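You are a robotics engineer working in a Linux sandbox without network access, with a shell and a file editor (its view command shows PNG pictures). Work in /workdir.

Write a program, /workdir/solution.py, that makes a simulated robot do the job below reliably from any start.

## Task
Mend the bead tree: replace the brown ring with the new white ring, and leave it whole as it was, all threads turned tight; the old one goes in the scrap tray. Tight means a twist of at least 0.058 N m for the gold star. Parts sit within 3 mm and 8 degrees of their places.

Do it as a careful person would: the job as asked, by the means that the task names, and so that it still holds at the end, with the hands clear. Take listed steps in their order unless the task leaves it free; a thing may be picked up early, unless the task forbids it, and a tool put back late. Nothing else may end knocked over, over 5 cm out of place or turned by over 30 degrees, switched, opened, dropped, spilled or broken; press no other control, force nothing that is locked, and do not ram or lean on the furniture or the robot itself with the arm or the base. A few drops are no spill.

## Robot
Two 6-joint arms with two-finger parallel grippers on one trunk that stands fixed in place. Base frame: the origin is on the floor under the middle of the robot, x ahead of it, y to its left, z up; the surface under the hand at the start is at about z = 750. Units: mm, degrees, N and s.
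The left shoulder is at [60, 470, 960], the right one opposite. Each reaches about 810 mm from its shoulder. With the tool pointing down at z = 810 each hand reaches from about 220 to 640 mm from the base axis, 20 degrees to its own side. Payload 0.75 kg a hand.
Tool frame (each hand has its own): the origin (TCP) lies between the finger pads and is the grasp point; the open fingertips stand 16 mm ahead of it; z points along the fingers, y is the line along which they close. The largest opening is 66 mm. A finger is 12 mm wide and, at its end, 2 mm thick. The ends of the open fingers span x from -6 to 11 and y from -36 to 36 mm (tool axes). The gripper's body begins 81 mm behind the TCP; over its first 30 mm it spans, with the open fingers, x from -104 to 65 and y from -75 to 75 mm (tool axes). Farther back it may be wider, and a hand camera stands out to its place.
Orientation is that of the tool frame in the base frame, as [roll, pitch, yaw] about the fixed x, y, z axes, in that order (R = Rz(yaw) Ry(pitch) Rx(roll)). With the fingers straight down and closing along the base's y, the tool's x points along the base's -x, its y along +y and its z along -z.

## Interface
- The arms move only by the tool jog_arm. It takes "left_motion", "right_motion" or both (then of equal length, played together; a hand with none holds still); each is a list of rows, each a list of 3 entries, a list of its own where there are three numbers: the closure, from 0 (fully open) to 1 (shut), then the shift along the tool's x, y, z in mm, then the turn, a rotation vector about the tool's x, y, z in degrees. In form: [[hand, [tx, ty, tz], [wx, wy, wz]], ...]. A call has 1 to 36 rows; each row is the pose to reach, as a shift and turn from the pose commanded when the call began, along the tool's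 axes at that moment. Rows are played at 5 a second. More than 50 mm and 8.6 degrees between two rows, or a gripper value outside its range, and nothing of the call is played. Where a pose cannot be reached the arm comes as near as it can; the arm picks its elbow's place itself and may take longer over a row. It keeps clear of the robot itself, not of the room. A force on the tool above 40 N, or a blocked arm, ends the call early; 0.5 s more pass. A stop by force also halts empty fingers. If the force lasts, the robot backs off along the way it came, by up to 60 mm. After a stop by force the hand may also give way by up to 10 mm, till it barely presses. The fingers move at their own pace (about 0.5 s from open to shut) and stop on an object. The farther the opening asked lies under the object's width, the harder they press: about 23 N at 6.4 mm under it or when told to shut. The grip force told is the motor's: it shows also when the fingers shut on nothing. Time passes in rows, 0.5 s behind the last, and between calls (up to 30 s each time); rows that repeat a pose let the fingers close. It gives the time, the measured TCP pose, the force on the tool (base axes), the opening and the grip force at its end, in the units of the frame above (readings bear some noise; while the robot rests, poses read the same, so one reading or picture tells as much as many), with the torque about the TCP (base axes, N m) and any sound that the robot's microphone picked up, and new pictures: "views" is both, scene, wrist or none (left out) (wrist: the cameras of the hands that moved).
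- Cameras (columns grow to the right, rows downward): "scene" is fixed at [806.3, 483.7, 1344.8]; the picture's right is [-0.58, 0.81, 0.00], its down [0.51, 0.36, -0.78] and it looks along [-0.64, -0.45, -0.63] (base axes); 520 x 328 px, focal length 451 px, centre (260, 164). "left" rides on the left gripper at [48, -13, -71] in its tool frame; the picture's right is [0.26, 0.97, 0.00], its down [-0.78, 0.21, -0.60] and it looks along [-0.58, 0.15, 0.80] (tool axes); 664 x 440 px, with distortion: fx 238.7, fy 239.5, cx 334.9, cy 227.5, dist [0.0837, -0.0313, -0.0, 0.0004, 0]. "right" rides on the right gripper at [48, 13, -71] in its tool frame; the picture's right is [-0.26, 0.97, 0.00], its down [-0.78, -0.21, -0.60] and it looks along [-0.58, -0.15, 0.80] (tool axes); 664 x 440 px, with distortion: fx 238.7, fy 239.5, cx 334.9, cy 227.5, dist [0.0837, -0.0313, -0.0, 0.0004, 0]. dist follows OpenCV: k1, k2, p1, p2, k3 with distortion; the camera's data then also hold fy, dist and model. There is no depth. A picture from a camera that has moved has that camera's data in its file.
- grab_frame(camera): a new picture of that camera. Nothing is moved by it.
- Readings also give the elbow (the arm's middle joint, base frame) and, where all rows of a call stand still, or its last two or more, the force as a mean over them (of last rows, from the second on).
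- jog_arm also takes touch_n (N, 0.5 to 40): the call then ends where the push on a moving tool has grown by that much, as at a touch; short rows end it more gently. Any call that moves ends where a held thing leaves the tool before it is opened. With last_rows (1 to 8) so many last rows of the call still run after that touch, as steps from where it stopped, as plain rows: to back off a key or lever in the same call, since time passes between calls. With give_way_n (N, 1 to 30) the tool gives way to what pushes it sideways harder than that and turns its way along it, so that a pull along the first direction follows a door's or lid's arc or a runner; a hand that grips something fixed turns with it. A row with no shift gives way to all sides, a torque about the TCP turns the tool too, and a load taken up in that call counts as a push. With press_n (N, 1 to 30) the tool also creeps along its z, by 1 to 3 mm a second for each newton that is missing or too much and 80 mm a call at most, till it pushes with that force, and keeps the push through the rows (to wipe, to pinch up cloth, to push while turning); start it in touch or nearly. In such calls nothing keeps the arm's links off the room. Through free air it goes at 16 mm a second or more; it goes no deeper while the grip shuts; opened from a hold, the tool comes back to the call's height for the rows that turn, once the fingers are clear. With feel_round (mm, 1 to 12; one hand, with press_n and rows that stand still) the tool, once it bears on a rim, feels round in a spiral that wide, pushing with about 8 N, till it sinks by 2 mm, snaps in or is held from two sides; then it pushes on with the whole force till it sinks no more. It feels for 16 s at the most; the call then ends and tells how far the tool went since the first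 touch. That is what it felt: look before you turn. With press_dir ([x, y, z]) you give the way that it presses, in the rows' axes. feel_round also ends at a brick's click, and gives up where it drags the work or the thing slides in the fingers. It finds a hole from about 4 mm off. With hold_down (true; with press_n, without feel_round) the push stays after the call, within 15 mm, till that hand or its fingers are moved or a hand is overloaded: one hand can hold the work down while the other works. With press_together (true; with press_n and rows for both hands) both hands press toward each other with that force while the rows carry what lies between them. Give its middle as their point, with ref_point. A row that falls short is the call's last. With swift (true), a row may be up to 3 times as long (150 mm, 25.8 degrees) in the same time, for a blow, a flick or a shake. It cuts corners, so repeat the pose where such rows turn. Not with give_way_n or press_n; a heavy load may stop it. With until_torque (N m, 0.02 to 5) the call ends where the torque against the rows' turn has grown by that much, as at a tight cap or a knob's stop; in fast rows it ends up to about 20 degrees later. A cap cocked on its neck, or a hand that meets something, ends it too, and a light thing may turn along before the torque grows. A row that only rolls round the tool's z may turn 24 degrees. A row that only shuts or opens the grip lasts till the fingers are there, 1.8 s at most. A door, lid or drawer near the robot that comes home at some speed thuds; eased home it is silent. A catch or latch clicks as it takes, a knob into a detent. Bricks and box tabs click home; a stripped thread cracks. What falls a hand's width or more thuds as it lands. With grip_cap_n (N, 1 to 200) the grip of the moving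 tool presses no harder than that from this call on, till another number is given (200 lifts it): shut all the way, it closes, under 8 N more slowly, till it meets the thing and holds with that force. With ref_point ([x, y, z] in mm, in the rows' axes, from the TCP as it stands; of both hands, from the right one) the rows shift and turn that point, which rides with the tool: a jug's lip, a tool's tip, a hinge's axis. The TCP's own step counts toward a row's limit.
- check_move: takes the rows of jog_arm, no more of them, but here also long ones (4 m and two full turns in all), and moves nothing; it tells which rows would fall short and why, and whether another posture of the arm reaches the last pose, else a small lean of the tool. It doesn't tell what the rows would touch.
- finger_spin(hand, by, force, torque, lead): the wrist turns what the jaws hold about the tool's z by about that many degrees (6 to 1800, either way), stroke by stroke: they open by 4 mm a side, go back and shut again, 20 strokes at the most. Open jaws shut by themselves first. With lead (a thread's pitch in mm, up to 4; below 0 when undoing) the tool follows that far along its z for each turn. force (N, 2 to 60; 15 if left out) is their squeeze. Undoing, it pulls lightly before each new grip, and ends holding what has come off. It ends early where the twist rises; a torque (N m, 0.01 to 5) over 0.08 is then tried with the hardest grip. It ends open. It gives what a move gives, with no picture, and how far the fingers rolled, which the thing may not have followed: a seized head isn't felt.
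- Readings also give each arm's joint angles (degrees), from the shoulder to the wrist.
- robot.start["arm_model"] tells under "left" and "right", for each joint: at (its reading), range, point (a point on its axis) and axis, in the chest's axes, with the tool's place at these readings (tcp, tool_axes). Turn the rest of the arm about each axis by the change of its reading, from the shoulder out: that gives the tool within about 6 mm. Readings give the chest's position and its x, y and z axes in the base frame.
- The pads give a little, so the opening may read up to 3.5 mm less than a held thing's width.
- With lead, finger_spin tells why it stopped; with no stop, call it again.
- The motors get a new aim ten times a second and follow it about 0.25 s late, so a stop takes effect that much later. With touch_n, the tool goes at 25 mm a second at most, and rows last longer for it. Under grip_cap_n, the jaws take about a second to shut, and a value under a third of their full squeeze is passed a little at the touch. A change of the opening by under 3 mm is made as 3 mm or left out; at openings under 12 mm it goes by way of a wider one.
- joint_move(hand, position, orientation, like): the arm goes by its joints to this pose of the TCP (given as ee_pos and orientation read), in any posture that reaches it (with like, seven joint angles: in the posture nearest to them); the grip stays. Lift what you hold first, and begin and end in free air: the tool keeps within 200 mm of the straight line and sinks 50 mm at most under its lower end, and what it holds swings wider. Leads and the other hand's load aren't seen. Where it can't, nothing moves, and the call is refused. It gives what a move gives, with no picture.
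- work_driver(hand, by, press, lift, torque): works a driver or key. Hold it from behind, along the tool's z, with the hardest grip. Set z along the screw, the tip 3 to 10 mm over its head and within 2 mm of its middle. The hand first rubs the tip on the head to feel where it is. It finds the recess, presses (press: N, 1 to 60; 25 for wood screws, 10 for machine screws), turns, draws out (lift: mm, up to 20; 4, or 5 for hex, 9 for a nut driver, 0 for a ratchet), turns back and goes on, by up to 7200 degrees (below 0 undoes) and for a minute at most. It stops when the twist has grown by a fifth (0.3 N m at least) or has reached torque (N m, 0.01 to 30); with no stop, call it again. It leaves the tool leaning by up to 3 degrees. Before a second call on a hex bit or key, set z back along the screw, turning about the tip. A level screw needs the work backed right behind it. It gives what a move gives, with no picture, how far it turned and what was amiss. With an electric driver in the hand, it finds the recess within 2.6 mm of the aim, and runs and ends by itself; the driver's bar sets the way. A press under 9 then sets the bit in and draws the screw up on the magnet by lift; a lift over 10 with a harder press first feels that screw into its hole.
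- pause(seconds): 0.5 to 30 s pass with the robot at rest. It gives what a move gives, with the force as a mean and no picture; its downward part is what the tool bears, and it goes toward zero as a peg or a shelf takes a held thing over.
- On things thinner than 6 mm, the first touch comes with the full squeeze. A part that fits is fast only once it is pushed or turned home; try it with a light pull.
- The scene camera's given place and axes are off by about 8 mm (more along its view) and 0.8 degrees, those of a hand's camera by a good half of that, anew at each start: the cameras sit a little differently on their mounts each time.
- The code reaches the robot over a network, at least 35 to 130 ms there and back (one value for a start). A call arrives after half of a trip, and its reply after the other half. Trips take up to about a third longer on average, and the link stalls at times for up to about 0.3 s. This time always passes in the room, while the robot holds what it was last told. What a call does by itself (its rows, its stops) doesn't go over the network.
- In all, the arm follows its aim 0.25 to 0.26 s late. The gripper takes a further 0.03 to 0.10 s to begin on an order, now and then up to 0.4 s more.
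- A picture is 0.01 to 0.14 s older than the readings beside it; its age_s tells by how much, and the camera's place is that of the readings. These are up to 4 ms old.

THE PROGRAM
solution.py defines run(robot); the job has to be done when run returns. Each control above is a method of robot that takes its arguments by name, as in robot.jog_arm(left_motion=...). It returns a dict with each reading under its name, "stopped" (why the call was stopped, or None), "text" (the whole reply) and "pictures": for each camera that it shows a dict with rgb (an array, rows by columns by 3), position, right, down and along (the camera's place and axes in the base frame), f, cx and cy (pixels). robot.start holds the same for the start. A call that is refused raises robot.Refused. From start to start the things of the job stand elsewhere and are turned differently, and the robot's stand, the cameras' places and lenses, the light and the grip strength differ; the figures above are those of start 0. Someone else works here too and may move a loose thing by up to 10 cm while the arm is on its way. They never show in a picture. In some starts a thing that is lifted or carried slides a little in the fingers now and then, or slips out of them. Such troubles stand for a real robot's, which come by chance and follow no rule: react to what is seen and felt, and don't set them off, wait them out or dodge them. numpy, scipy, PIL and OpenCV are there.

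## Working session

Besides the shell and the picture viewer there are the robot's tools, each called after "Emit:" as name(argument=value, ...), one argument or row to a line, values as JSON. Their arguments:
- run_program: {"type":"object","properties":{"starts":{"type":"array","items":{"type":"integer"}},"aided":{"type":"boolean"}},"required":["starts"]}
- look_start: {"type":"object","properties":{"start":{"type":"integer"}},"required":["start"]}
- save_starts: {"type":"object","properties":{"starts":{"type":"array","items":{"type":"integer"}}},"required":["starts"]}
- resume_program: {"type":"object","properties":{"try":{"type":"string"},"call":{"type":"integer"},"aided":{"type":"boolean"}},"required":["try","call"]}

Start 0 reads:
time_s: 0.0
left_ee_pos: [350.4, 274.2, 1041.1]
left_orientation: [179.3, -0.9, 179.9]
left_ft_force: [-0.7, 0.5, -0.1]
left_wrist_torque: [-0.01, -0.02, 0.0]
left_width: 66.0
left_grip_force: 0.0
left_joint angles: [34.0, -0.9, 0.0, 94.7, -0.1, 87.3, 33.9]
left_elbow: [104.8, 438.8, 1261.0]
right_ee_pos: [349.0, -40.7, 1003.0]
right_orientation: [-178.9, -0.8, -179.6]
right_ft_force: [-0.1, 0.5, 0.9]
right_wrist_torque: [0.01, -0.02, 0.02]
right_width: 66.0
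right_grip_force: 0.1
right_joint angles: [56.0, 36.0, 0.0, 47.3, 0.1, 98.1, 55.6]
right_elbow: [186.1, -284.3, 1167.8]
chest position: [0.1, -0.1, 960.0]
chest axes: [[1.0, 0.0, 0.0], [0.0, 1.0, 0.0], [0.0, 0.0, 1.0]]
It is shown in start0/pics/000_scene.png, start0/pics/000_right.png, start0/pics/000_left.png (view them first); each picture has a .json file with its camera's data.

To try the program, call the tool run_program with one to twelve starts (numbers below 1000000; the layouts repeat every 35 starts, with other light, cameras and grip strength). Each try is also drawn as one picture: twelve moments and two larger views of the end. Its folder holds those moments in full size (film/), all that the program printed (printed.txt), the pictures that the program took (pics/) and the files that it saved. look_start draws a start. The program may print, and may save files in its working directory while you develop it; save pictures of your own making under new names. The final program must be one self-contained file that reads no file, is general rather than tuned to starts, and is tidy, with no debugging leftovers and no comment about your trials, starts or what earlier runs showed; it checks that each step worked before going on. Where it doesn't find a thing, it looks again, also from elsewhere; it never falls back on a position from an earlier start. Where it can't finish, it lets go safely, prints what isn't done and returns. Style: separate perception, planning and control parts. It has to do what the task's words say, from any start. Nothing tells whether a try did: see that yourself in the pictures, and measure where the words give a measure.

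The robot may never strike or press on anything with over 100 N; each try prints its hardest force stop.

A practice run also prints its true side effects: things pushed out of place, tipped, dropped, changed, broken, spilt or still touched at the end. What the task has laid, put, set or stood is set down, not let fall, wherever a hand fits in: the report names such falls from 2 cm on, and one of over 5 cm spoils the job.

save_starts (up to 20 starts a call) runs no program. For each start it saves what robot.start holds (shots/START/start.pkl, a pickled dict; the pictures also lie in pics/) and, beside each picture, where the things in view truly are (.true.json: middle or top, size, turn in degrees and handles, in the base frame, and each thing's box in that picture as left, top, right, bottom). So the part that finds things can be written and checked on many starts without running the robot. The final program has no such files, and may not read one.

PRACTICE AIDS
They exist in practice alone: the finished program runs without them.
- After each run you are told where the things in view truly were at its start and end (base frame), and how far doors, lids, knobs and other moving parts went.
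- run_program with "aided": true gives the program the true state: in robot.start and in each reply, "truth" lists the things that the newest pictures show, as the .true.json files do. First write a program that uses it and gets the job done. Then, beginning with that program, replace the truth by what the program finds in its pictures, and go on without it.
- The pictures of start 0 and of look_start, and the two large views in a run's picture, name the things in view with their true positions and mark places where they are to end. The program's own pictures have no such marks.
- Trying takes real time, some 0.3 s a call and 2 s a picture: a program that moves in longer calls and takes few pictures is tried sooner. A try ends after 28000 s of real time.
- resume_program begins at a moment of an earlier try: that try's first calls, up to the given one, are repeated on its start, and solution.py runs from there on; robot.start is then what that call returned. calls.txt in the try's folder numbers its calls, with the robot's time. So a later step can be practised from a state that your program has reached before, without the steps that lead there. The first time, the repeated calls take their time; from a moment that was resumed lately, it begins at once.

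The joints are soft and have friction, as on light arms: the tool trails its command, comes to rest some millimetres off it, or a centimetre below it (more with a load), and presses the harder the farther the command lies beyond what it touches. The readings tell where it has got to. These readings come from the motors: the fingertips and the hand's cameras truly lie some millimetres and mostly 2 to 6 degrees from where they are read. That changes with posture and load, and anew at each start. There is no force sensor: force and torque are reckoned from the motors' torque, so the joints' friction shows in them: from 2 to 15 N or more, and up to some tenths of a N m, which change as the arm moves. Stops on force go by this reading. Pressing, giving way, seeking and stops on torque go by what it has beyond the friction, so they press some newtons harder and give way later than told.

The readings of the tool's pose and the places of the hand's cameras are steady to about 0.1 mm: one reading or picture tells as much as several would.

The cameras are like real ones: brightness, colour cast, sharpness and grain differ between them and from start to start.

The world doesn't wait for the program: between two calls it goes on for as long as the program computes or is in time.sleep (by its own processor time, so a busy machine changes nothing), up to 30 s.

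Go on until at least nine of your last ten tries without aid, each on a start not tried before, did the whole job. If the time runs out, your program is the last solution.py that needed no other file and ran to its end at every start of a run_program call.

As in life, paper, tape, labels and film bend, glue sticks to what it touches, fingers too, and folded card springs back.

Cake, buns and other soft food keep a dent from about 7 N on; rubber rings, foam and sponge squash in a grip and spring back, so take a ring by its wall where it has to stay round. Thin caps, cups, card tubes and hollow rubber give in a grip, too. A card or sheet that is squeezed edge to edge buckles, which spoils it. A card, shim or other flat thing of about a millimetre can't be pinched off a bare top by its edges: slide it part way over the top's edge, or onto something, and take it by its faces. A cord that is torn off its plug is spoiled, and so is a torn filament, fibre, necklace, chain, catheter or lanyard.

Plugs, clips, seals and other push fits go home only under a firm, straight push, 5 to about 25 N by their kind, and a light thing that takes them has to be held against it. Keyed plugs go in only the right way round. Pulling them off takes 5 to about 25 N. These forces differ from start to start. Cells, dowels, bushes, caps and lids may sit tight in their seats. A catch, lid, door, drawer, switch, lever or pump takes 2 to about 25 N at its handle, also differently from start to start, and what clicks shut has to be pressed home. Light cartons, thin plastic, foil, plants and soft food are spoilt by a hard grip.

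```bash
cd /workdir; ls -laR . | head -50; cat start0/pics/*.json; nproc; free -g; python3 -c "import numpy, scipy, cv2, PIL, sys; print(sys.version, numpy.__version__, scipy.__version__, cv2.__version__, PIL.__version__)"
```

```text
.:
total 16
drwxr-xr-x  4 agent agent 4096 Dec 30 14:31 .
drwxr-xr-x 22 root  root  4096 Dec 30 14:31 ..
drwxr-xr-x  2 agent agent 4096 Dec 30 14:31 pics
drwxr-xr-x  3 agent agent 4096 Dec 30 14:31 start0

./pics:
total 8
drwxr-xr-x 2 agent agent 4096 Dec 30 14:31 .
drwxr-xr-x 4 agent agent 4096 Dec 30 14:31 ..

./start0:
total 12
drwxr-xr-x 3 agent agent 4096 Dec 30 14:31 .
drwxr-xr-x 4 agent agent 4096 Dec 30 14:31 ..
drwxr-xr-x 2 agent agent 4096 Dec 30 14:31 pics

./start0/pics:
total 1016
drwxr-xr-x 2 agent agent   4096 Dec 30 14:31 .
drwxr-xr-x 3 agent agent   4096 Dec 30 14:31 ..
-rw-r--r-- 1 agent agent    272 Jan  1  1970 000_left.json
-rw-r--r-- 1 agent agent 404671 Jan  1  1970 000_left.png
-rw-r--r-- 1 agent agent    273 Jan  1  1970 000_right.json
-rw-r--r-- 1 agent agent 366636 Jan  1  1970 000_right.png
-rw-r--r-- 1 agent agent    195 Jan  1  1970 000_scene.json
-rw-r--r-- 1 agent agent 244953 Jan  1  1970 000_scene.png
{"position": [304.5, 260.8, 1112.5], "right": [-0.2553, 0.9668, 0.0149], "down": [0.7848, 0.1981, 0.5872], "along": [0.5648, 0.1616, -0.8093], "f": 238.7, "cx": 334.9, "cy": 227.5, "fy": 239.5, "dist": [0.0837, -0.0313, -0.0, 0.0004, 0], "model": "radial", "age_s": 0.041}{"position": [302.1, -26.4, 1074.9], "right": [0.2483, 0.9684, -0.0238], "down": [0.7857, -0.187, 0.5896], "along": [0.5665, -0.1651, -0.8073], "f": 238.7, "cx": 334.9, "cy": 227.5, "fy": 239.5, "dist": [0.0837, -0.0313, -0.0, 0.0004, 0], "model": "radial", "age_s": 0.044}{"position": [806.3, 483.7, 1344.8], "right": [-0.5807, 0.8141, 0.0], "down":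 [0.5092, 0.3632, -0.7802], "along": [-0.6352, -0.4531, -0.6255], "f": 450.6, "cx": 260.0, "cy": 164.0, "age_s": 0.03}2
               total        used        free      shared  buff/cache   available
Mem:               3           0           3           0           0           3
Swap:              0           0           0
3.13.15 (main, Aug  5 2026, 12:25:43) [GCC 15.3.0] 2.3.5 1.16.1 4.12.0 12.3.0
```

View /workdir/start0/pics/000_scene.png

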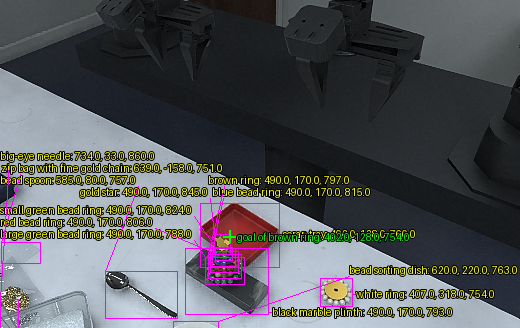

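View /workdir/start0/pics/000_right.png

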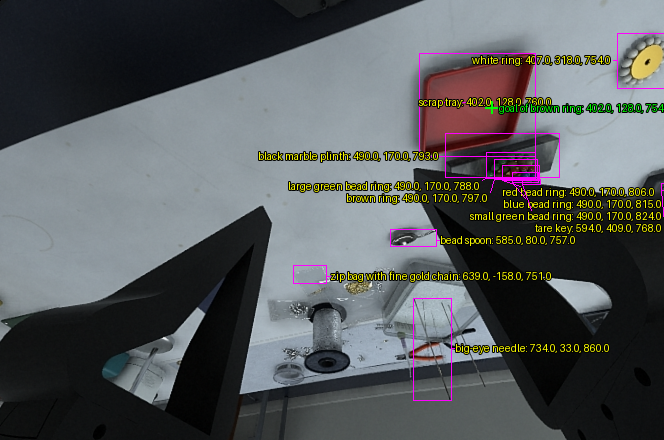

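View /workdir/start0/pics/000_left.png

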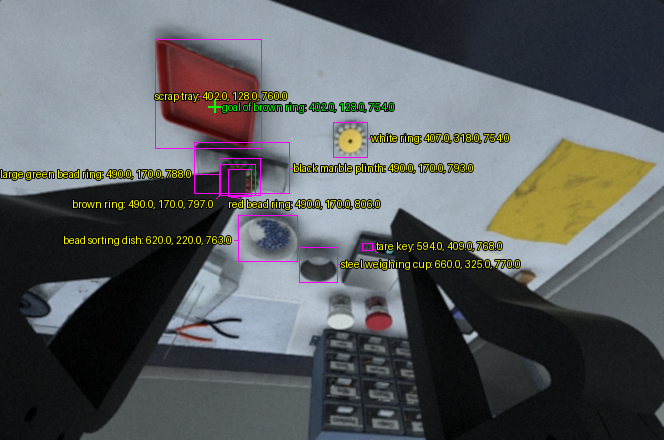

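Emit:
save_starts(
  starts=[0,1,2,3,4,5,6,7,8,9,10,11,12,13,14,15,16,17,18,19],
)

```text
shots/0: start.pkl, pics/000_scene.true.json, pics/000_right.true.json, pics/000_left.true.json
shots/1: start.pkl, pics/000_scene.true.json, pics/000_right.true.json, pics/000_left.true.json
shots/2: start.pkl, pics/000_scene.true.json, pics/000_right.true.json, pics/000_left.true.json
shots/3: start.pkl, pics/000_scene.true.json, pics/000_right.true.json, pics/000_left.true.json
shots/4: start.pkl, pics/000_scene.true.json, pics/000_right.true.json, pics/000_left.true.json
shots/5: start.pkl, pics/000_scene.true.json, pics/000_right.true.json, pics/000_left.true.json
shots/6: start.pkl, pics/000_scene.true.json, pics/000_right.true.json, pics/000_left.true.json
shots/7: start.pkl, pics/000_scene.true.json, pics/000_right.true.json, pics/000_left.true.json
shots/8: start.pkl, pics/000_scene.true.json, pics/000_right.true.json, pics/000_left.true.json
shots/9: start.pkl, pics/000_scene.true.json, pics/000_right.true.json, pics/000_left.true.json
shots/10: start.pkl, pics/000_scene.true.json, pics/000_right.true.json, pics/000_left.true.json
shots/11: start.pkl, pics/000_scene.true.json, pics/000_right.true.json, pics/000_left.true.json
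shots/12: start.pkl, pics/000_scene.true.json, pics/000_right.true.json, pics/000_left.true.json
shots/13: start.pkl, pics/000_scene.true.json, pics/000_right.true.json, pics/000_left.true.json
shots/14: start.pkl, pics/000_scene.true.json, pics/000_right.true.json, pics/000_left.true.json
shots/15: start.pkl, pics/000_scene.true.json, pics/000_right.true.json, pics/000_left.true.json
shots/16: start.pkl, pics/000_scene.true.json, pics/000_right.true.json, pics/000_left.true.json
shots/17: start.pkl, pics/000_scene.true.json, pics/000_right.true.json, pics/000_left.true.json
shots/18: start.pkl, pics/000_scene.true.json, pics/000_right.true.json, pics/000_left.true.json
shots/19: start.pkl, pics/000_scene.true.json, pics/000_right.true.json, pics/000_left.true.json
```

Emit:
look_start(
  start=1,
)

```text
time_s: 0.0
left_ee_pos: [371.3, 248.5, 1062.6]
left_orientation: [179.3, -0.9, 179.9]
left_ft_force: [0.3, 0.2, 0.2]
left_wrist_torque: [-0.03, -0.02, -0.01]
left_width: 65.9
left_grip_force: 0.0
left_joint angles: [35.5, 5.1, 0.0, 83.2, 0.0, 92.9, 35.3]
left_elbow: [130.2, 419.7, 1252.9]
right_ee_pos: [280.6, -67.3, 1087.5]
right_orientation: [-178.8, -0.7, -179.8]
right_ft_force: [-0.7, -0.7, -0.7]
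right_wrist_torque: [-0.02, 0.05, 0.01]
right_width: 65.9
right_grip_force: 0.1
right_joint angles: [61.3, 23.4, 0.0, 52.0, 0.1, 105.9, 61.0]
right_elbow: [142.9, -317.9, 1212.1]
chest position: [0.0, 0.1, 959.9]
chest axes: [[1.0, -0.0002, 0.0], [0.0002, 1.0, 0.0], [0.0, 0.0, 1.0]]
pictures: runs/002_start1/pics/000_scene.png, runs/002_start1/pics/000_right.png, runs/002_start1/pics/000_left.png
```

Emit:
save_starts(
  starts=[20,21,22,23,24,25,26,27,28,29,30,31,32,33,34],
)

```text
shots/20: start.pkl, pics/000_scene.true.json, pics/000_right.true.json, pics/000_left.true.json
shots/21: start.pkl, pics/000_scene.true.json, pics/000_right.true.json, pics/000_left.true.json
shots/22: start.pkl, pics/000_scene.true.json, pics/000_right.true.json, pics/000_left.true.json
shots/23: start.pkl, pics/000_scene.true.json, pics/000_right.true.json, pics/000_left.true.json
shots/24: start.pkl, pics/000_scene.true.json, pics/000_right.true.json, pics/000_left.true.json
shots/25: start.pkl, pics/000_scene.true.json, pics/000_right.true.json, pics/000_left.true.json
shots/26: start.pkl, pics/000_scene.true.json, pics/000_right.true.json, pics/000_left.true.json
shots/27: start.pkl, pics/000_scene.true.json, pics/000_right.true.json, pics/000_left.true.json
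shots/28: start.pkl, pics/000_scene.true.json, pics/000_right.true.json, pics/000_left.true.json
shots/29: start.pkl, pics/000_scene.true.json, pics/000_right.true.json, pics/000_left.true.json
shots/30: start.pkl, pics/000_scene.true.json, pics/000_right.true.json, pics/000_left.true.json
shots/31: start.pkl, pics/000_scene.true.json, pics/000_right.true.json, pics/000_left.true.json
shots/32: start.pkl, pics/000_scene.true.json, pics/000_right.true.json, pics/000_left.true.json
shots/33: start.pkl, pics/000_scene.true.json, pics/000_right.true.json, pics/000_left.true.json
shots/34: start.pkl, pics/000_scene.true.json, pics/000_right.true.json, pics/000_left.true.json
```

```bash
cd /workdir; ls -R shots/0 runs; cat shots/0/pics/000_scene.true.json; echo; python3 -c "
import pickle
d=pickle.load(open('shots/0/start.pkl','rb'))
for k,v in d.items():
    if k=='pictures':
        for c,p in v.items(): print(c,{a:(b if a!='rgb' else b.shape) for a,b in p.items()})
    else: print(k,':',v)
"
```

```text
runs:
002_start1

runs/002_start1:
pics

runs/002_start1/pics:
000_left.json
000_left.png
000_right.json
000_right.png
000_scene.json
000_scene.png

shots/0:
pics
start.pkl

shots/0/pics:
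000_left.json
000_left.png
000_left.true.json
000_right.json
000_right.png
000_right.true.json
000_scene.json
000_scene.png
000_scene.true.json
{"time_s": 0.0, "things": [{"name": "large green bead ring", "centre": [490.0, 170.0, 788.0], "size": [57.0, 57.0, 9.0], "yaw": -90.0, "tilt": 0, "foot_top_z": [784.0, 793.0], "box": [205, 257, 244, 284]}, {"name": "white ring", "centre": [407.0, 318.0, 754.0], "size": [49.0, 49.0, 9.0], "yaw": 30.0, "tilt": 0, "foot_top_z": [750.0, 759.0], "box": [320, 278, 352, 306]}, {"name": "red bead ring", "centre": [490.0, 170.0, 806.0], "size": [41.0, 41.0, 9.0], "yaw": -90.0, "tilt": 0, "foot_top_z": [802.0, 811.0], "box": [210, 251, 238, 272]}, {"name": "blue bead ring", "centre": [490.0, 170.0, 815.0], "size": [33.0, 33.0, 9.0], "yaw": -90.0, "tilt": 0, "foot_top_z": [811.0, 820.0], "box": [212, 248, 235, 266]}, {"name": "small green bead ring", "centre": [490.0, 170.0, 824.0], "size": [26.0, 26.0, 9.0], "yaw": -90.0, "tilt": 0, "foot_top_z": [820.0, 829.0], "box": [215, 247, 232, 260]}, {"name": "gold star", "centre": [490.0, 170.0, 845.0], "size": [29.0, 14.0, 33.0], "yaw": -90.0, "tilt": 0, "foot_top_z": [829.0, 862.0], "box": [214, 234, 230, 254]}, {"name": "brown ring", "centre": [490.0, 170.0, 797.0], "size": [49.0, 49.0, 9.0], "yaw": -90.0, "tilt": 0, "foot_top_z": [793.0, 802.0], "box": [208, 254, 241, 278]}, {"name": "scrap tray", "top": [402.0, 128.0, 754.0], "size": [104.0, 84.0], "yaw": -95.0}, {"name": "scrap tray", "centre": [402.0, 128.0, 760.0], "size": [110.0, 90.0, 20.0], "yaw": -95.0, "tilt": 0, "foot_top_z": [750.0, 770.0], "box": [200, 203, 279, 267]}, {"name": "black marble plinth", "centre": [490.0, 170.0, 793.0], "size": [130.0, 46.0, 86.0], "yaw": -90.0, "tilt": 0, "foot_top_z": [750.0, 836.0], "box": [185, 248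, 268, 314]}, {"name": "bead spoon", "centre": [585.0, 80.0, 757.0], "size": [140.0, 29.0, 14.0], "yaw": -85.0, "tilt": 0, "foot_top_z": [750.0, 764.0], "handles": [[583.0, 99.0, 757.0]], "box": [105, 271, 177, 318]}, {"name": "tare key", "centre": [594.0, 409.0, 768.0], "handles": [[594.0, 409.0, 769.0]], "moves": "slides", "axis": [0.0, 0.0, -1.0], "now": -0.0, "shut_open": [0.0, 2.0]}, {"name": "bead sorting dish", "centre": [620.0, 220.0, 763.0], "size": [108.0, 105.0, 25.0], "yaw": -90.0, "tilt": 0, "foot_top_z": [750.0, 775.0], "box": [173, 321, 218, 328]}, {"name": "zip bag with fine gold chain", "centre": [639.0, -158.0, 751.0], "size": [64.0, 39.0, 2.0], "yaw": -90.0, "tilt": 0, "foot_top_z": [750.0, 752.0], "box": [1, 242, 40, 263]}, {"name": "steel weighing cup", "centre": [660.0, 325.0, 770.0], "size": [76.0, 74.0, 41.0], "yaw": -90.0, "tilt": 0, "foot_top_z": [750.0, 791.0]}, {"name": "big-eye needle", "centre": [734.0, 33.0, 860.0], "size": [3.0, 4.0, 184.0], "yaw": -120.0, "tilt": 0, "foot_top_z": [768.0, 952.0], "box": [0, 299, 18, 328]}]}
stopped : None
text : time_s: 0.0
left_ee_pos: [350.4, 274.2, 1041.1]
left_orientation: [179.3, -0.9, 179.9]
left_ft_force: [-0.7, 0.5, -0.1]
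left_wrist_torque: [-0.01, -0.02, 0.0]
left_width: 66.0
left_grip_force: 0.0
left_joint angles: [34.0, -0.9, 0.0, 94.7, -0.1, 87.3, 33.9]
left_elbow: [104.8, 438.8, 1261.0]
right_ee_pos: [349.0, -40.7, 1003.0]
right_orientation: [-178.9, -0.8, -179.6]
right_ft_force: [-0.1, 0.5, 0.9]
right_wrist_torque: [0.01, -0.02, 0.02]
right_width: 66.0
right_grip_force: 0.1
right_joint angles: [56.0, 36.0, 0.0, 47.3, 0.1, 98.1, 55.6]
right_elbow: [186.1, -284.3, 1167.8]
chest position: [0.1, -0.1, 960.0]
chest axes: [[1.0, 0.0, 0.0], [0.0, 1.0, 0.0], [0.0, 0.0, 1.0]]
time_s : 0.0
left_ee_pos : [350.4, 274.2, 1041.1]
left_orientation : [179.3, -0.9, 179.9]
left_ft_force : [-0.7, 0.5, -0.1]
left_wrist_torque : [-0.01, -0.02, 0.0]
left_width : 66.0
left_grip_force : 0.0
left_joint angles : [34.0, -0.9, 0.0, 94.7, -0.1, 87.3, 33.9]
left_elbow : [104.8, 438.8, 1261.0]
right_ee_pos : [349.0, -40.7, 1003.0]
right_orientation : [-178.9, -0.8, -179.6]
right_ft_force : [-0.1, 0.5, 0.9]
right_wrist_torque : [0.01, -0.02, 0.02]
right_width : 66.0
right_grip_force : 0.1
right_joint angles : [56.0, 36.0, 0.0, 47.3, 0.1, 98.1, 55.6]
right_elbow : [186.1, -284.3, 1167.8]
chest position : [0.1, -0.1, 960.0]
chest axes : [[1.0, 0.0, 0.0], [0.0, 1.0, 0.0], [0.0, 0.0, 1.0]]
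scene {'position': array([ 806.3,  483.7, 1344.8]), 'right': array([-0.5807,  0.8141,  0.    ]), 'down': array([ 0.5092,  0.3632, -0.7802]), 'along': array([-0.6352, -0.4531, -0.6255]), 'f': 450.6, 'cx': 260.0, 'cy': 164.0, 'age_s': 0.03, 'rgb': (328, 520, 3)}
right {'position': array([ 302.1,  -26.4, 1074.9]), 'right': array([ 0.2483,  0.9684, -0.0238]), 'down': array([ 0.7857, -0.187 ,  0.5896]), 'along': array([ 0.5665, -0.1651, -0.8073]), 'f': 238.7, 'cx': 334.9, 'cy': 227.5, 'fy': 239.5, 'dist': array([ 0.0837, -0.0313, -0.    ,  0.0004,  0.    ]), 'model': 'radial', 'age_s': 0.044, 'rgb': (440, 664, 3)}
left {'position': array([ 304.5,  260.8, 1112.5]), 'right': array([-0.2553,  0.9668,  0.0149]), 'down': array([0.7848, 0.1981, 0.5872]), 'along': array([ 0.5648,  0.1616, -0.8093]), 'f': 238.7, 'cx': 334.9, 'cy': 227.5, 'fy': 239.5, 'dist': array([ 0.0837, -0.0313, -0.    ,  0.0004,  0.    ]), 'model': 'radial', 'age_s': 0.041, 'rgb': (440, 664, 3)}
arm_model : {'left': {'at': [34.05, -0.9, 0.01, 94.75, -0.08, 87.33, 33.89], 'range': [[-175.0, 175.0], [-104.0, 70.0], [0.0, 0.0], [2.0, 178.0], [-175.0, 175.0], [-105.0, 126.0], [-175.0, 175.0]], 'point': [[60.0, 470.0, -48.0], [60.0, 470.0, 0.0], [60.0, 470.0, 0.0], [105.4, 439.3, 300.9], [270.8, 327.6, 287.5], [353.4, 271.7, 280.8], [351.7, 273.0, 176.1]], 'axis': [[0.0, 0.0, -1.0], [0.5599, 0.8286, 0.0], [0.0, 0.0, 0.0], [0.5599, 0.8286, 0.0], [-0.8267, 0.5586, 0.067], [0.56, 0.8285, 0.0013], [0.0163, -0.0126, 0.9998]], 'slides': [False, False, False, False, False, False, False], 'tcp': [350.3, 274.2, 81.1], 'tool_axes': [[-0.9999, 0.0019, 0.0155], [0.0021, 0.9999, 0.0125], [-0.0155, 0.0126, -0.9998]]}, 'right': {'at': [56.02, 36.02, 0.01, 47.27, 0.07, 98.14, 55.61], 'range': [[-175.0, 175.0], [-104.0, 70.0], [0.0,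 0.0], [2.0, 178.0], [-175.0, 175.0], [-105.0, 126.0], [-175.0, 175.0]], 'point': [[60.0, -470.0, -48.1], [60.0, -470.0, 0.0], [60.0, -470.0, 0.0], [185.5, -283.8, 207.6], [296.5, -119.1, 231.0], [352.0, -36.7, 242.7], [350.5, -38.8, 138.0]], 'axis': [[0.0, 0.0, 1.0], [-0.8293, 0.5589, 0.0], [0.0, 0.0, 0.0], [-0.8293, 0.5589, 0.0], [0.555, 0.8236, 0.117], [-0.8293, 0.5587, 0.0012], [-0.0149, -0.0199, -0.9997]], 'slides': [False, False, False, False, False, False, False], 'tcp': [349.1, -40.7, 43.0], 'tool_axes': [[-0.9999, -0.0064, 0.0142], [-0.0066, 0.9998, -0.0198], [-0.0141, -0.0199, -0.9997]]}}
```

```bash
cd /workdir; cat > tools_truth.py <<'E'
import json,glob
def truth(s):
    out={}
    for c in ('scene','left','right'):
        for t in json.load(open(f'/workdir/shots/{s}/pics/000_{c}.true.json'))['things']:
            if 'centre' in t: out.setdefault(t['name'],t)
    return out
E
python3 -c "
from tools_truth import *
import pickle
for s in range(35):
    t=truth(s); d=pickle.load(open(f'shots/{s}/start.pkl','rb'))
    print(s,'L',d['left_ee_pos'],'R',d['right_ee_pos'], 'sc',d['pictures']['scene']['position'])
    rings=sorted([(v['centre'][2],k.replace(' bead ring',''),v['size'][0]) for k,v in t.items() if 'ring' in k and k!='white ring' and 'size' in v])
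    print('    ',rings)
    for k in t:
        if any(w in k for w in ('plinth','white ring','star','scrap')): print('      ',k,t[k]['centre'],t[k]['size'],t[k]['yaw'],t[k]['foot_top_z'])
" | head -150
```

```text
0 L [350.4, 274.2, 1041.1] R [349.0, -40.7, 1003.0] sc [ 806.3  483.7 1344.8]
     [(788.0, 'large green', 57.0), (797.0, 'brown ring', 49.0), (806.0, 'red', 41.0), (815.0, 'blue', 33.0), (824.0, 'small green', 26.0)]
       white ring [407.0, 318.0, 754.0] [49.0, 49.0, 9.0] 30.0 [750.0, 759.0]
       gold star [490.0, 170.0, 845.0] [29.0, 14.0, 33.0] -90.0 [829.0, 862.0]
       scrap tray [402.0, 128.0, 760.0] [110.0, 90.0, 20.0] -95.0 [750.0, 770.0]
       black marble plinth [490.0, 170.0, 793.0] [130.0, 46.0, 86.0] -90.0 [750.0, 836.0]
1 L [371.3, 248.5, 1062.6] R [280.6, -67.3, 1087.5] sc [ 392.4 -521.6 1334.6]
     [(788.0, 'large green', 57.0), (797.0, 'brown ring', 49.0), (806.0, 'red', 41.0), (815.0, 'blue', 33.0), (824.0, 'small green', 26.0)]
       white ring [250.0, 236.0, 754.0] [49.0, 49.0, 9.0] 118.0 [750.0, 759.0]
       gold star [390.0, 70.0, 845.0] [29.0, 14.0, 33.0] -90.0 [829.0, 862.0]
       scrap tray [310.0, -80.0, 760.0] [110.0, 90.0, 20.0] -90.0 [750.0, 770.0]
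       black marble plinth [390.0, 70.0, 793.0] [130.0, 46.0, 86.0] -90.0 [750.0, 836.0]
2 L [264.8, 118.6, 1075.8] R [374.8, -184.0, 1012.4] sc [ 290.4  547.3 1313.2]
     [(788.0, 'large green', 57.0), (797.0, 'brown ring', 49.0), (806.0, 'red', 41.0), (815.0, 'blue', 33.0), (824.0, 'small green', 26.0), (831.0, 'pearl stringing needle', 23.0)]
       white ring [366.0, 3.0, 754.0] [49.0, 49.0, 9.0] 121.0 [750.0, 759.0]
       gold star [440.0, 20.0, 845.0] [29.0, 14.0, 33.0] -90.0 [829.0, 862.0]
       scrap tray [360.0, -130.0, 760.0] [110.0, 90.0, 20.0] -90.0 [750.0, 770.0]
       black marble plinth [440.0, 20.0, 793.0] [130.0, 46.0, 86.0] -90.0 [750.0, 836.0]
3 L [341.2, 320.7, 998.9] R [348.1, -52.5, 1017.8] sc [ 849.2  -33.4 1401.7]
     [(788.0, 'large green', 57.0), (797.0, 'brown ring', 49.0), (806.0, 'red', 41.0), (815.0, 'blue', 33.0), (824.0, 'small green', 26.0)]
       white ring [405.0, 178.0, 754.0] [49.0, 49.0, 9.0] 151.0 [750.0, 759.0]
       gold star [490.0, 170.0, 845.0] [29.0, 14.0, 33.0] -90.0 [829.0, 862.0]
       scrap tray [410.0, 20.0, 760.0] [110.0, 90.0, 20.0] -90.0 [750.0, 770.0]
       black marble plinth [490.0, 170.0, 793.0] [130.0, 46.0, 86.0] -90.0 [750.0, 836.0]
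4 L [412.1, 315.9, 1021.3] R [286.5, -24.6, 1013.6] sc [ 513.8 -458.3 1288.4]
     [(788.0, 'large green', 57.0), (797.0, 'brown ring', 49.0), (806.0, 'red', 41.0), (815.0, 'blue', 33.0), (824.0, 'small green', 26.0)]
       white ring [314.0, 98.0, 754.0] [49.0, 49.0, 9.0] 72.0 [750.0, 759.0]
       gold star [390.0, 120.0, 845.0] [29.0, 14.0, 33.0] -90.0 [829.0, 862.0]
       scrap tray [310.0, -30.0, 760.0] [110.0, 90.0, 20.0] -90.0 [750.0, 770.0]
       black marble plinth [390.0, 120.0, 793.0] [130.0, 46.0, 86.0] -90.0 [750.0, 836.0]
5 L [407.6, 338.3, 999.2] R [350.6, -25.2, 1001.4] sc [ 945.9  674.7 1716.2]
     [(788.0, 'large green', 57.0), (797.0, 'brown ring', 49.0), (806.0, 'red', 41.0), (815.0, 'blue', 33.0), (824.0, 'small green', 26.0)]
       white ring [411.0, 365.0, 754.0] [49.0, 49.0, 9.0] 93.0 [750.0, 759.0]
       gold star [540.0, 170.0, 845.0] [29.0, 14.0, 33.0] -90.0 [829.0, 862.0]
       scrap tray [460.0, 20.0, 760.0] [110.0, 90.0, 20.0] -90.0 [750.0, 770.0]
       black marble plinth [540.0, 170.0, 793.0] [130.0, 46.0, 86.0] -90.0 [750.0, 836.0]
6 L [346.3, 323.7, 1065.8] R [344.9, -67.4, 961.7] sc [ 672.2  313.1 1484.6]
     [(788.0, 'large green', 57.0), (797.0, 'brown ring', 49.0), (806.0, 'red', 41.0), (815.0, 'blue', 33.0), (824.0, 'small green', 26.0), (831.0, 'pearl stringing needle', 23.0)]
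       white ring [314.0, 116.0, 754.0] [49.0, 49.0, 9.0] 73.0 [750.0, 759.0]
       gold star [390.0, 120.0, 845.0] [29.0, 14.0, 33.0] -90.0 [829.0, 862.0]
       scrap tray [310.0, -30.0, 760.0] [110.0, 90.0, 20.0] -90.0 [750.0, 770.0]
       black marble plinth [390.0, 120.0, 793.0] [130.0, 46.0, 86.0] -90.0 [750.0, 836.0]
7 L [322.7, 146.0, 999.7] R [310.6, -169.5, 1087.0] sc [   7.2 -337.5 1504.8]
     [(788.0, 'large green', 57.0), (797.0, 'brown ring', 49.0), (806.0, 'red', 41.0), (815.0, 'blue', 33.0), (824.0, 'small green', 26.0)]
       white ring [340.0, 186.0, 754.0] [49.0, 49.0, 9.0] 141.0 [750.0, 759.0]
       gold star [440.0, 20.0, 845.0] [29.0, 14.0, 33.0] -90.0 [829.0, 862.0]
       black marble plinth [440.0, 20.0, 793.0] [130.0, 46.0, 86.0] -90.0 [750.0, 836.0]
       scrap tray [360.0, -130.0, 760.0] [110.0, 90.0, 20.0] -90.0 [750.0, 770.0]
8 L [371.7, 189.6, 991.4] R [343.1, -79.4, 1016.7] sc [ 755.1  285.5 1494.3]
     [(788.0, 'large green', 57.0), (797.0, 'brown ring', 49.0), (806.0, 'red', 41.0), (815.0, 'blue', 33.0), (824.0, 'small green', 26.0)]
       white ring [481.0, 258.0, 754.0] [49.0, 49.0, 9.0] -79.0 [750.0, 759.0]
       gold star [440.0, 70.0, 845.0] [29.0, 14.0, 33.0] -90.0 [829.0, 862.0]
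       scrap tray [360.0, -80.0, 760.0] [110.0, 90.0, 20.0] -90.0 [750.0, 770.0]
       black marble plinth [440.0, 70.0, 793.0] [130.0, 46.0, 86.0] -90.0 [750.0, 836.0]
9 L [318.9, 153.9, 1020.5] R [340.7, -89.8, 1036.4] sc [ 836.1   59.  1335.2]
     [(788.0, 'large green', 57.0), (797.0, 'brown ring', 49.0), (806.0, 'red', 41.0), (815.0, 'blue', 33.0), (824.0, 'small green', 26.0), (831.0, 'pearl stringing needle', 23.0)]
       white ring [354.0, 195.0, 754.0] [49.0, 49.0, 9.0] -108.0 [750.0, 759.0]
       gold star [440.0, 20.0, 845.0] [29.0, 14.0, 33.0] -90.0 [829.0, 862.0]
       scrap tray [343.0, 24.0, 760.0] [110.0, 90.0, 20.0] 79.0 [750.0, 770.0]
       black marble plinth [440.0, 20.0, 793.0] [130.0, 46.0, 86.0] -90.0 [750.0, 836.0]
10 L [319.8, 151.4, 1053.6] R [268.2, -107.0, 1071.6] sc [ 853.   326.3 1396.7]
     [(788.0, 'large green', 57.0), (797.0, 'brown ring', 49.0), (806.0, 'red', 41.0), (815.0, 'blue', 33.0), (824.0, 'small green', 26.0)]
       white ring [481.0, 258.0, 754.0] [49.0, 49.0, 9.0] -86.0 [750.0, 759.0]
       gold star [490.0, 70.0, 845.0] [29.0, 14.0, 33.0] -90.0 [829.0, 862.0]
       scrap tray [410.0, -80.0, 760.0] [110.0, 90.0, 20.0] -90.0 [750.0, 770.0]
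       black marble plinth [490.0, 70.0, 793.0] [130.0, 46.0, 86.0] -90.0 [750.0, 836.0]
11 L [311.1, 170.8, 1078.0] R [342.1, -82.8, 997.0] sc [ 746.7 -556.9 1698.6]
     [(788.0, 'large green', 57.0), (797.0, 'brown ring', 49.0), (806.0, 'red', 41.0), (815.0, 'blue', 33.0), (824.0, 'small green', 26.0)]
       white ring [484.0, 328.0, 754.0] [49.0, 49.0, 9.0] 60.0 [750.0, 759.0]
       gold star [540.0, 120.0, 845.0] [29.0, 14.0, 33.0] -90.0 [829.0, 862.0]
       scrap tray [460.0, -30.0, 760.0] [110.0, 90.0, 20.0] -90.0 [750.0, 770.0]
       black marble plinth [540.0, 120.0, 793.0] [130.0, 46.0, 86.0] -90.0 [750.0, 836.0]
12 L [399.4, 235.4, 999.9] R [269.1, -105.8, 1063.3] sc [-122.4  304.9 1495.5]
     [(788.0, 'large green', 57.0), (797.0, 'brown ring', 49.0), (806.0, 'red', 41.0), (815.0, 'blue', 33.0), (824.0, 'small green', 26.0)]
       white ring [269.0, 155.0, 754.0] [49.0, 49.0, 9.0] 70.0 [750.0, 759.0]
       gold star [390.0, 70.0, 845.0] [29.0, 14.0, 33.0] -90.0 [829.0, 862.0]
       black marble plinth [390.0, 70.0, 793.0] [130.0, 46.0, 86.0] -90.0 [750.0, 836.0]
       scrap tray [310.0, -80.0, 760.0] [110.0, 90.0, 20.0] -90.0 [750.0, 770.0]
13 L [340.3, 242.4, 1057.6] R [337.1, -102.7, 1038.0] sc [ 909.5  145.9 1396.8]
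     [(788.0, 'large green', 57.0), (797.0, 'brown ring', 49.0), (806.0, 'red', 41.0), (815.0, 'blue', 33.0), (824.0, 'small green', 26.0)]
       white ring [406.0, 185.0, 754.0] [49.0, 49.0, 9.0] 133.0 [750.0, 759.0]
       gold star [540.0, 120.0, 845.0] [29.0, 14.0, 33.0] -90.0 [829.0, 862.0]
       scrap tray [460.0, -30.0, 760.0] [110.0, 90.0, 20.0] -90.0 [750.0, 770.0]
       black marble plinth [540.0, 120.0, 793.0] [130.0, 46.0, 86.0] -90.0 [750.0, 836.0]
14 L [315.5, 161.4, 1042.0] R [400.7, -111.2, 961.2] sc [ 671.3  179.4 1491.6]
     [(788.0, 'large green', 57.0), (797.0, 'brown ring', 49.0), (806.0, 'red', 41.0), (815.0, 'blue', 33.0), (824.0, 'small green', 26.0), (831.0, 'pearl stringing needle', 23.0)]
       white ring [359.0, 129.0, 754.0] [49.0, 49.0, 9.0] -3.0 [750.0, 759.0]
       gold star [440.0, 70.0, 845.0] [29.0, 14.0, 33.0] -90.0 [829.0, 862.0]
       scrap tray [360.0, -80.0, 760.0] [110.0, 90.0, 20.0] -90.0 [750.0, 770.0]
       black marble plinth [440.0, 70.0, 793.0] [130.0, 46.0, 86.0] -90.0 [750.0, 836.0]
15 L [327.3, 135.2, 1034.1] R [370.3, -191.8, 1024.4] sc [ 750.7  356.3 1321. ]
     [(788.0, 'large green', 57.0), (797.0, 'brown ring', 49.0), (806.0, 'red', 41.0), (815.0, 'blue', 33.0), (824.0, 'small green', 26.0)]
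       white ring [371.0, 129.0, 754.0] [49.0, 49.0, 9.0] 152.0 [750.0, 759.0]
       gold star [440.0, 20.0, 845.0] [29.0, 14.0, 33.0] -90.0 [829.0, 862.0]
       scrap tray [360.0, -130.0, 760.0] [110.0, 90.0, 20.0] -90.0 [750.0, 770.0]
       black marble plinth [440.0, 20.0, 793.0] [130.0, 46.0, 86.0] -90.0 [750.0, 836.0]
16 L [325.2, 140.4, 1046.0] R [267.2, -110.7, 1071.4] sc [ 267.3 -579.7 1348.1]
     [(788.0, 'large green', 57.0), (797.0, 'brown ring', 49.0), (806.0, 'red', 41.0), (815.0, 'blue', 33.0), (824.0, 'small green', 26.0)]
       white ring [405.0, 215.0, 754.0] [49.0, 49.0, 9.0] -153.0 [750.0, 759.0]
       gold star [440.0, 20.0, 845.0] [29.0, 14.0, 33.0] -90.0 [829.0, 862.0]
       black marble plinth [440.0, 20.0, 793.0] [130.0, 46.0, 86.0] -90.0 [750.0, 836.0]
       scrap tray [360.0, -130.0, 760.0] [110.0, 90.0, 20.0] -90.0 [750.0, 770.0]
17 L [314.5, 161.7, 1039.7] R [323.6, -141.7, 1009.2] sc [ 562.2 -526.7 1313.7]
     [(788.0, 'large green', 57.0), (797.0, 'brown ring', 49.0), (806.0, 'red', 41.0), (815.0, 'blue', 33.0), (824.0, 'small green', 26.0), (831.0, 'pearl stringing needle', 23.0)]
       white ring [405.0, 157.0, 754.0] [49.0, 49.0, 9.0] -101.0 [750.0, 759.0]
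       gold star [390.0, 20.0, 845.0] [29.0, 14.0, 33.0] -90.0 [829.0, 862.0]
       scrap tray [310.0, -130.0, 760.0] [110.0, 90.0, 20.0] -90.0 [750.0, 770.0]
       black marble plinth [390.0, 20.0, 793.0] [130.0, 46.0, 86.0] -90.0 [750.0, 836.0]
18 L [269.1, 108.4, 1069.7] R [332.4, -117.4, 1013.0] sc [-100.8  478.9 1306.2]
     [(788.0, 'large green', 57.0), (797.0, 'brown ring', 49.0), (806.0, 'red', 41.0), (815.0, 'blue', 33.0), (824.0, 'small green', 26.0), (831.0, 'pearl stringing needle', 23.0)]
       white ring [273.0, 118.0, 754.0] [49.0, 49.0, 9.0] -18.0 [750.0, 759.0]
       gold star [390.0, 20.0, 845.0] [29.0, 14.0, 33.0] -90.0 [829.0, 862.0]
       scrap tray [310.0, -130.0, 760.0] [110.0, 90.0, 20.0] -90.0 [750.0, 770.0]
       black marble plinth [390.0, 20.0, 793.0] [130.0, 46.0, 86.0] -90.0 [750.0, 836.0]
19 L [343.1, 240.5, 1037.8] R [347.2, -55.4, 991.0] sc [ 661.9  110.3 1451.4]
     [(788.0, 'large green', 57.0), (797.0, 'brown ring', 49.0), (806.0, 'red', 41.0), (815.0, 'blue', 33.0), (824.0, 'small green', 26.0), (831.0, 'pearl stringing needle', 23.0)]
       white ring [233.0, 151.0, 754.0] [49.0, 49.0, 9.0] -165.0 [750.0, 759.0]
       gold star [340.0, 120.0, 845.0] [29.0, 14.0, 33.0] -90.0 [829.0, 862.0]
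       scrap tray [260.0, -30.0, 760.0] [110.0, 90.0, 20.0] -90.0 [750.0, 770.0]
       black marble plinth [340.0, 120.0, 793.0] [130.0, 46.0, 86.0] -90.0 [750.0, 836.0]
20 L [298.8, 190.6, 1090.9] R [341.7, -83.8, 1007.4] sc [ 819.1  421.6 1288.2]
     [(788.0, 'large green', 57.0), (797.0, 'brown ring', 49.0), (806.0, 'red', 41.0), (815.0, 'blue', 33.0), (824.0, 'small green', 26.0), (831.0, 'pearl stringing needle', 23.0)]
       white ring [397.0, 172.0, 754.0] [49.0, 49.0, 9.0] -37.0 [750.0, 759.0]
       gold star [490.0, 70.0, 845.0] [29.0, 14.0, 33.0] -90.0 [829.0, 862.0]
       scrap tray [410.0, -80.0, 760.0] [110.0, 90.0, 20.0] -90.0 [750.0, 770.0]
       black marble plinth [490.0, 70.0, 793.0] [130.0, 46.0, 86.0] -90.0 [750.0, 836.0]
21 L [388.1, 240.9, 1038.8] R [342.6, -82.8, 985.4] sc [ 786.4  479.7 1781.1]
     [(788.0, 'large green', 57.0), (797.0, 'brown ring', 49.0), (806.0, 'red', 41.0), (815.0, 'blue', 33.0), (824.0, 'small green', 26.0), (831.0, 'pearl stringing needle', 23.0)]
       white ring [306.0, 257.0, 754.0] [49.0, 49.0, 9.0] 76.0 [750.0, 759.0]
       gold star [390.0, 70.0, 845.0] [29.0, 14.0, 33.0] -90.0 [829.0, 862.0]
       scrap tray [310.0, -80.0, 760.0] [110.0, 90.0, 20.0] -90.0 [750.0, 770.0]
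       black marble plinth [390.0, 70.0, 793.0] [130.0, 46.0, 86.0] -90.0 [750.0, 836.0]
22 L [441.1, 398.6, 1021.9] R [345.7, -65.6, 1025.3] sc [-122.1  393.6 1450.2]
     [(788.0, 'large green', 57.0), (797.0, 'brown ring', 49.0), (806.0, 'red', 41.0), (815.0, 'blue', 33.0), (824.0, 'small green', 26.0)]
       white ring [516.0, 322.0, 754.0] [49.0, 49.0, 9.0] 162.0 [750.0, 759.0]
       gold star [490.0, 170.0, 845.0] [29.0, 14.0, 33.0] -90.0 [829.0, 862.0]
       scrap tray [410.0, 20.0, 760.0] [110.0, 90.0, 20.0] -90.0 [750.0, 770.0]
       black marble plinth [490.0, 170.0, 793.0] [130.0, 46.0, 86.0] -90.0 [750.0, 836.0]
23 L [380.5, 171.6, 988.0] R [332.4, -117.0, 996.3] sc [ -65.7  432.3 1359.6]
     [(788.0, 'large green', 57.0), (797.0, 'brown ring', 49.0), (806.0, 'red', 41.0), (815.0, 'blue', 33.0), (824.0, 'small green', 26.0)]
       white ring [444.0, 116.0, 754.0] [49.0, 49.0, 9.0] -24.0 [750.0, 759.0]
       gold star [440.0, 20.0, 845.0] [29.0, 14.0, 33.0] -90.0 [829.0, 862.0]
       scrap tray [360.0, -130.0, 760.0] [110.0, 90.0, 20.0] -90.0 [750.0, 770.0]
       black marble plinth [440.0, 20.0, 793.0] [130.0, 46.0, 86.0] -90.0 [750.0, 836.0]
24 L [265.4, 117.3, 1074.3] R [311.0, -167.3, 1078.5] sc [   3.1 -340.9 1493.3]
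     [(788.0, 'large green', 57.0), (797.0, 'brown ring', 49.0), (806.0, 'red', 41.0), (815.0, 'blue', 33.0), (824.0, 'small green', 26.0)]
       white ring [353.0, 124.0, 754.0] [49.0, 49.0, 9.0] 51.0 [750.0, 759.0]
       gold star [440.0, 20.0, 845.0] [29.0, 14.0, 33.0] -90.0 [829.0, 862.0]
       scrap tray [360.0, -130.0, 760.0] [110.0, 90.0, 20.0] -90.0 [750.0, 770.0]
       black marble plinth [440.0, 20.0, 793.0] [130.0, 46.0, 86.0] -90.0 [750.0, 836.0]Exception ignored on flushing sys.stdout:
BrokenPipeError: [Errno 32] Broken pipe
```

```bash
cd /workdir; python3 -c "
import pickle,numpy as np,cv2
ims=[]
for s in range(12):
    d=pickle.load(open(f'shots/{s}/start.pkl','rb'))
    im=d['pictures']['scene']['rgb'][:,:,::-1].copy()
    cv2.putText(im,str(s),(5,25),0,0.8,(0,255,255),2)
    ims.append(im)
cv2.imwrite('pics/m.png',np.vstack([np.hstack(ims[i:i+3]) for i in range(0,12,3)]))
"
```

```text
(no output)
```

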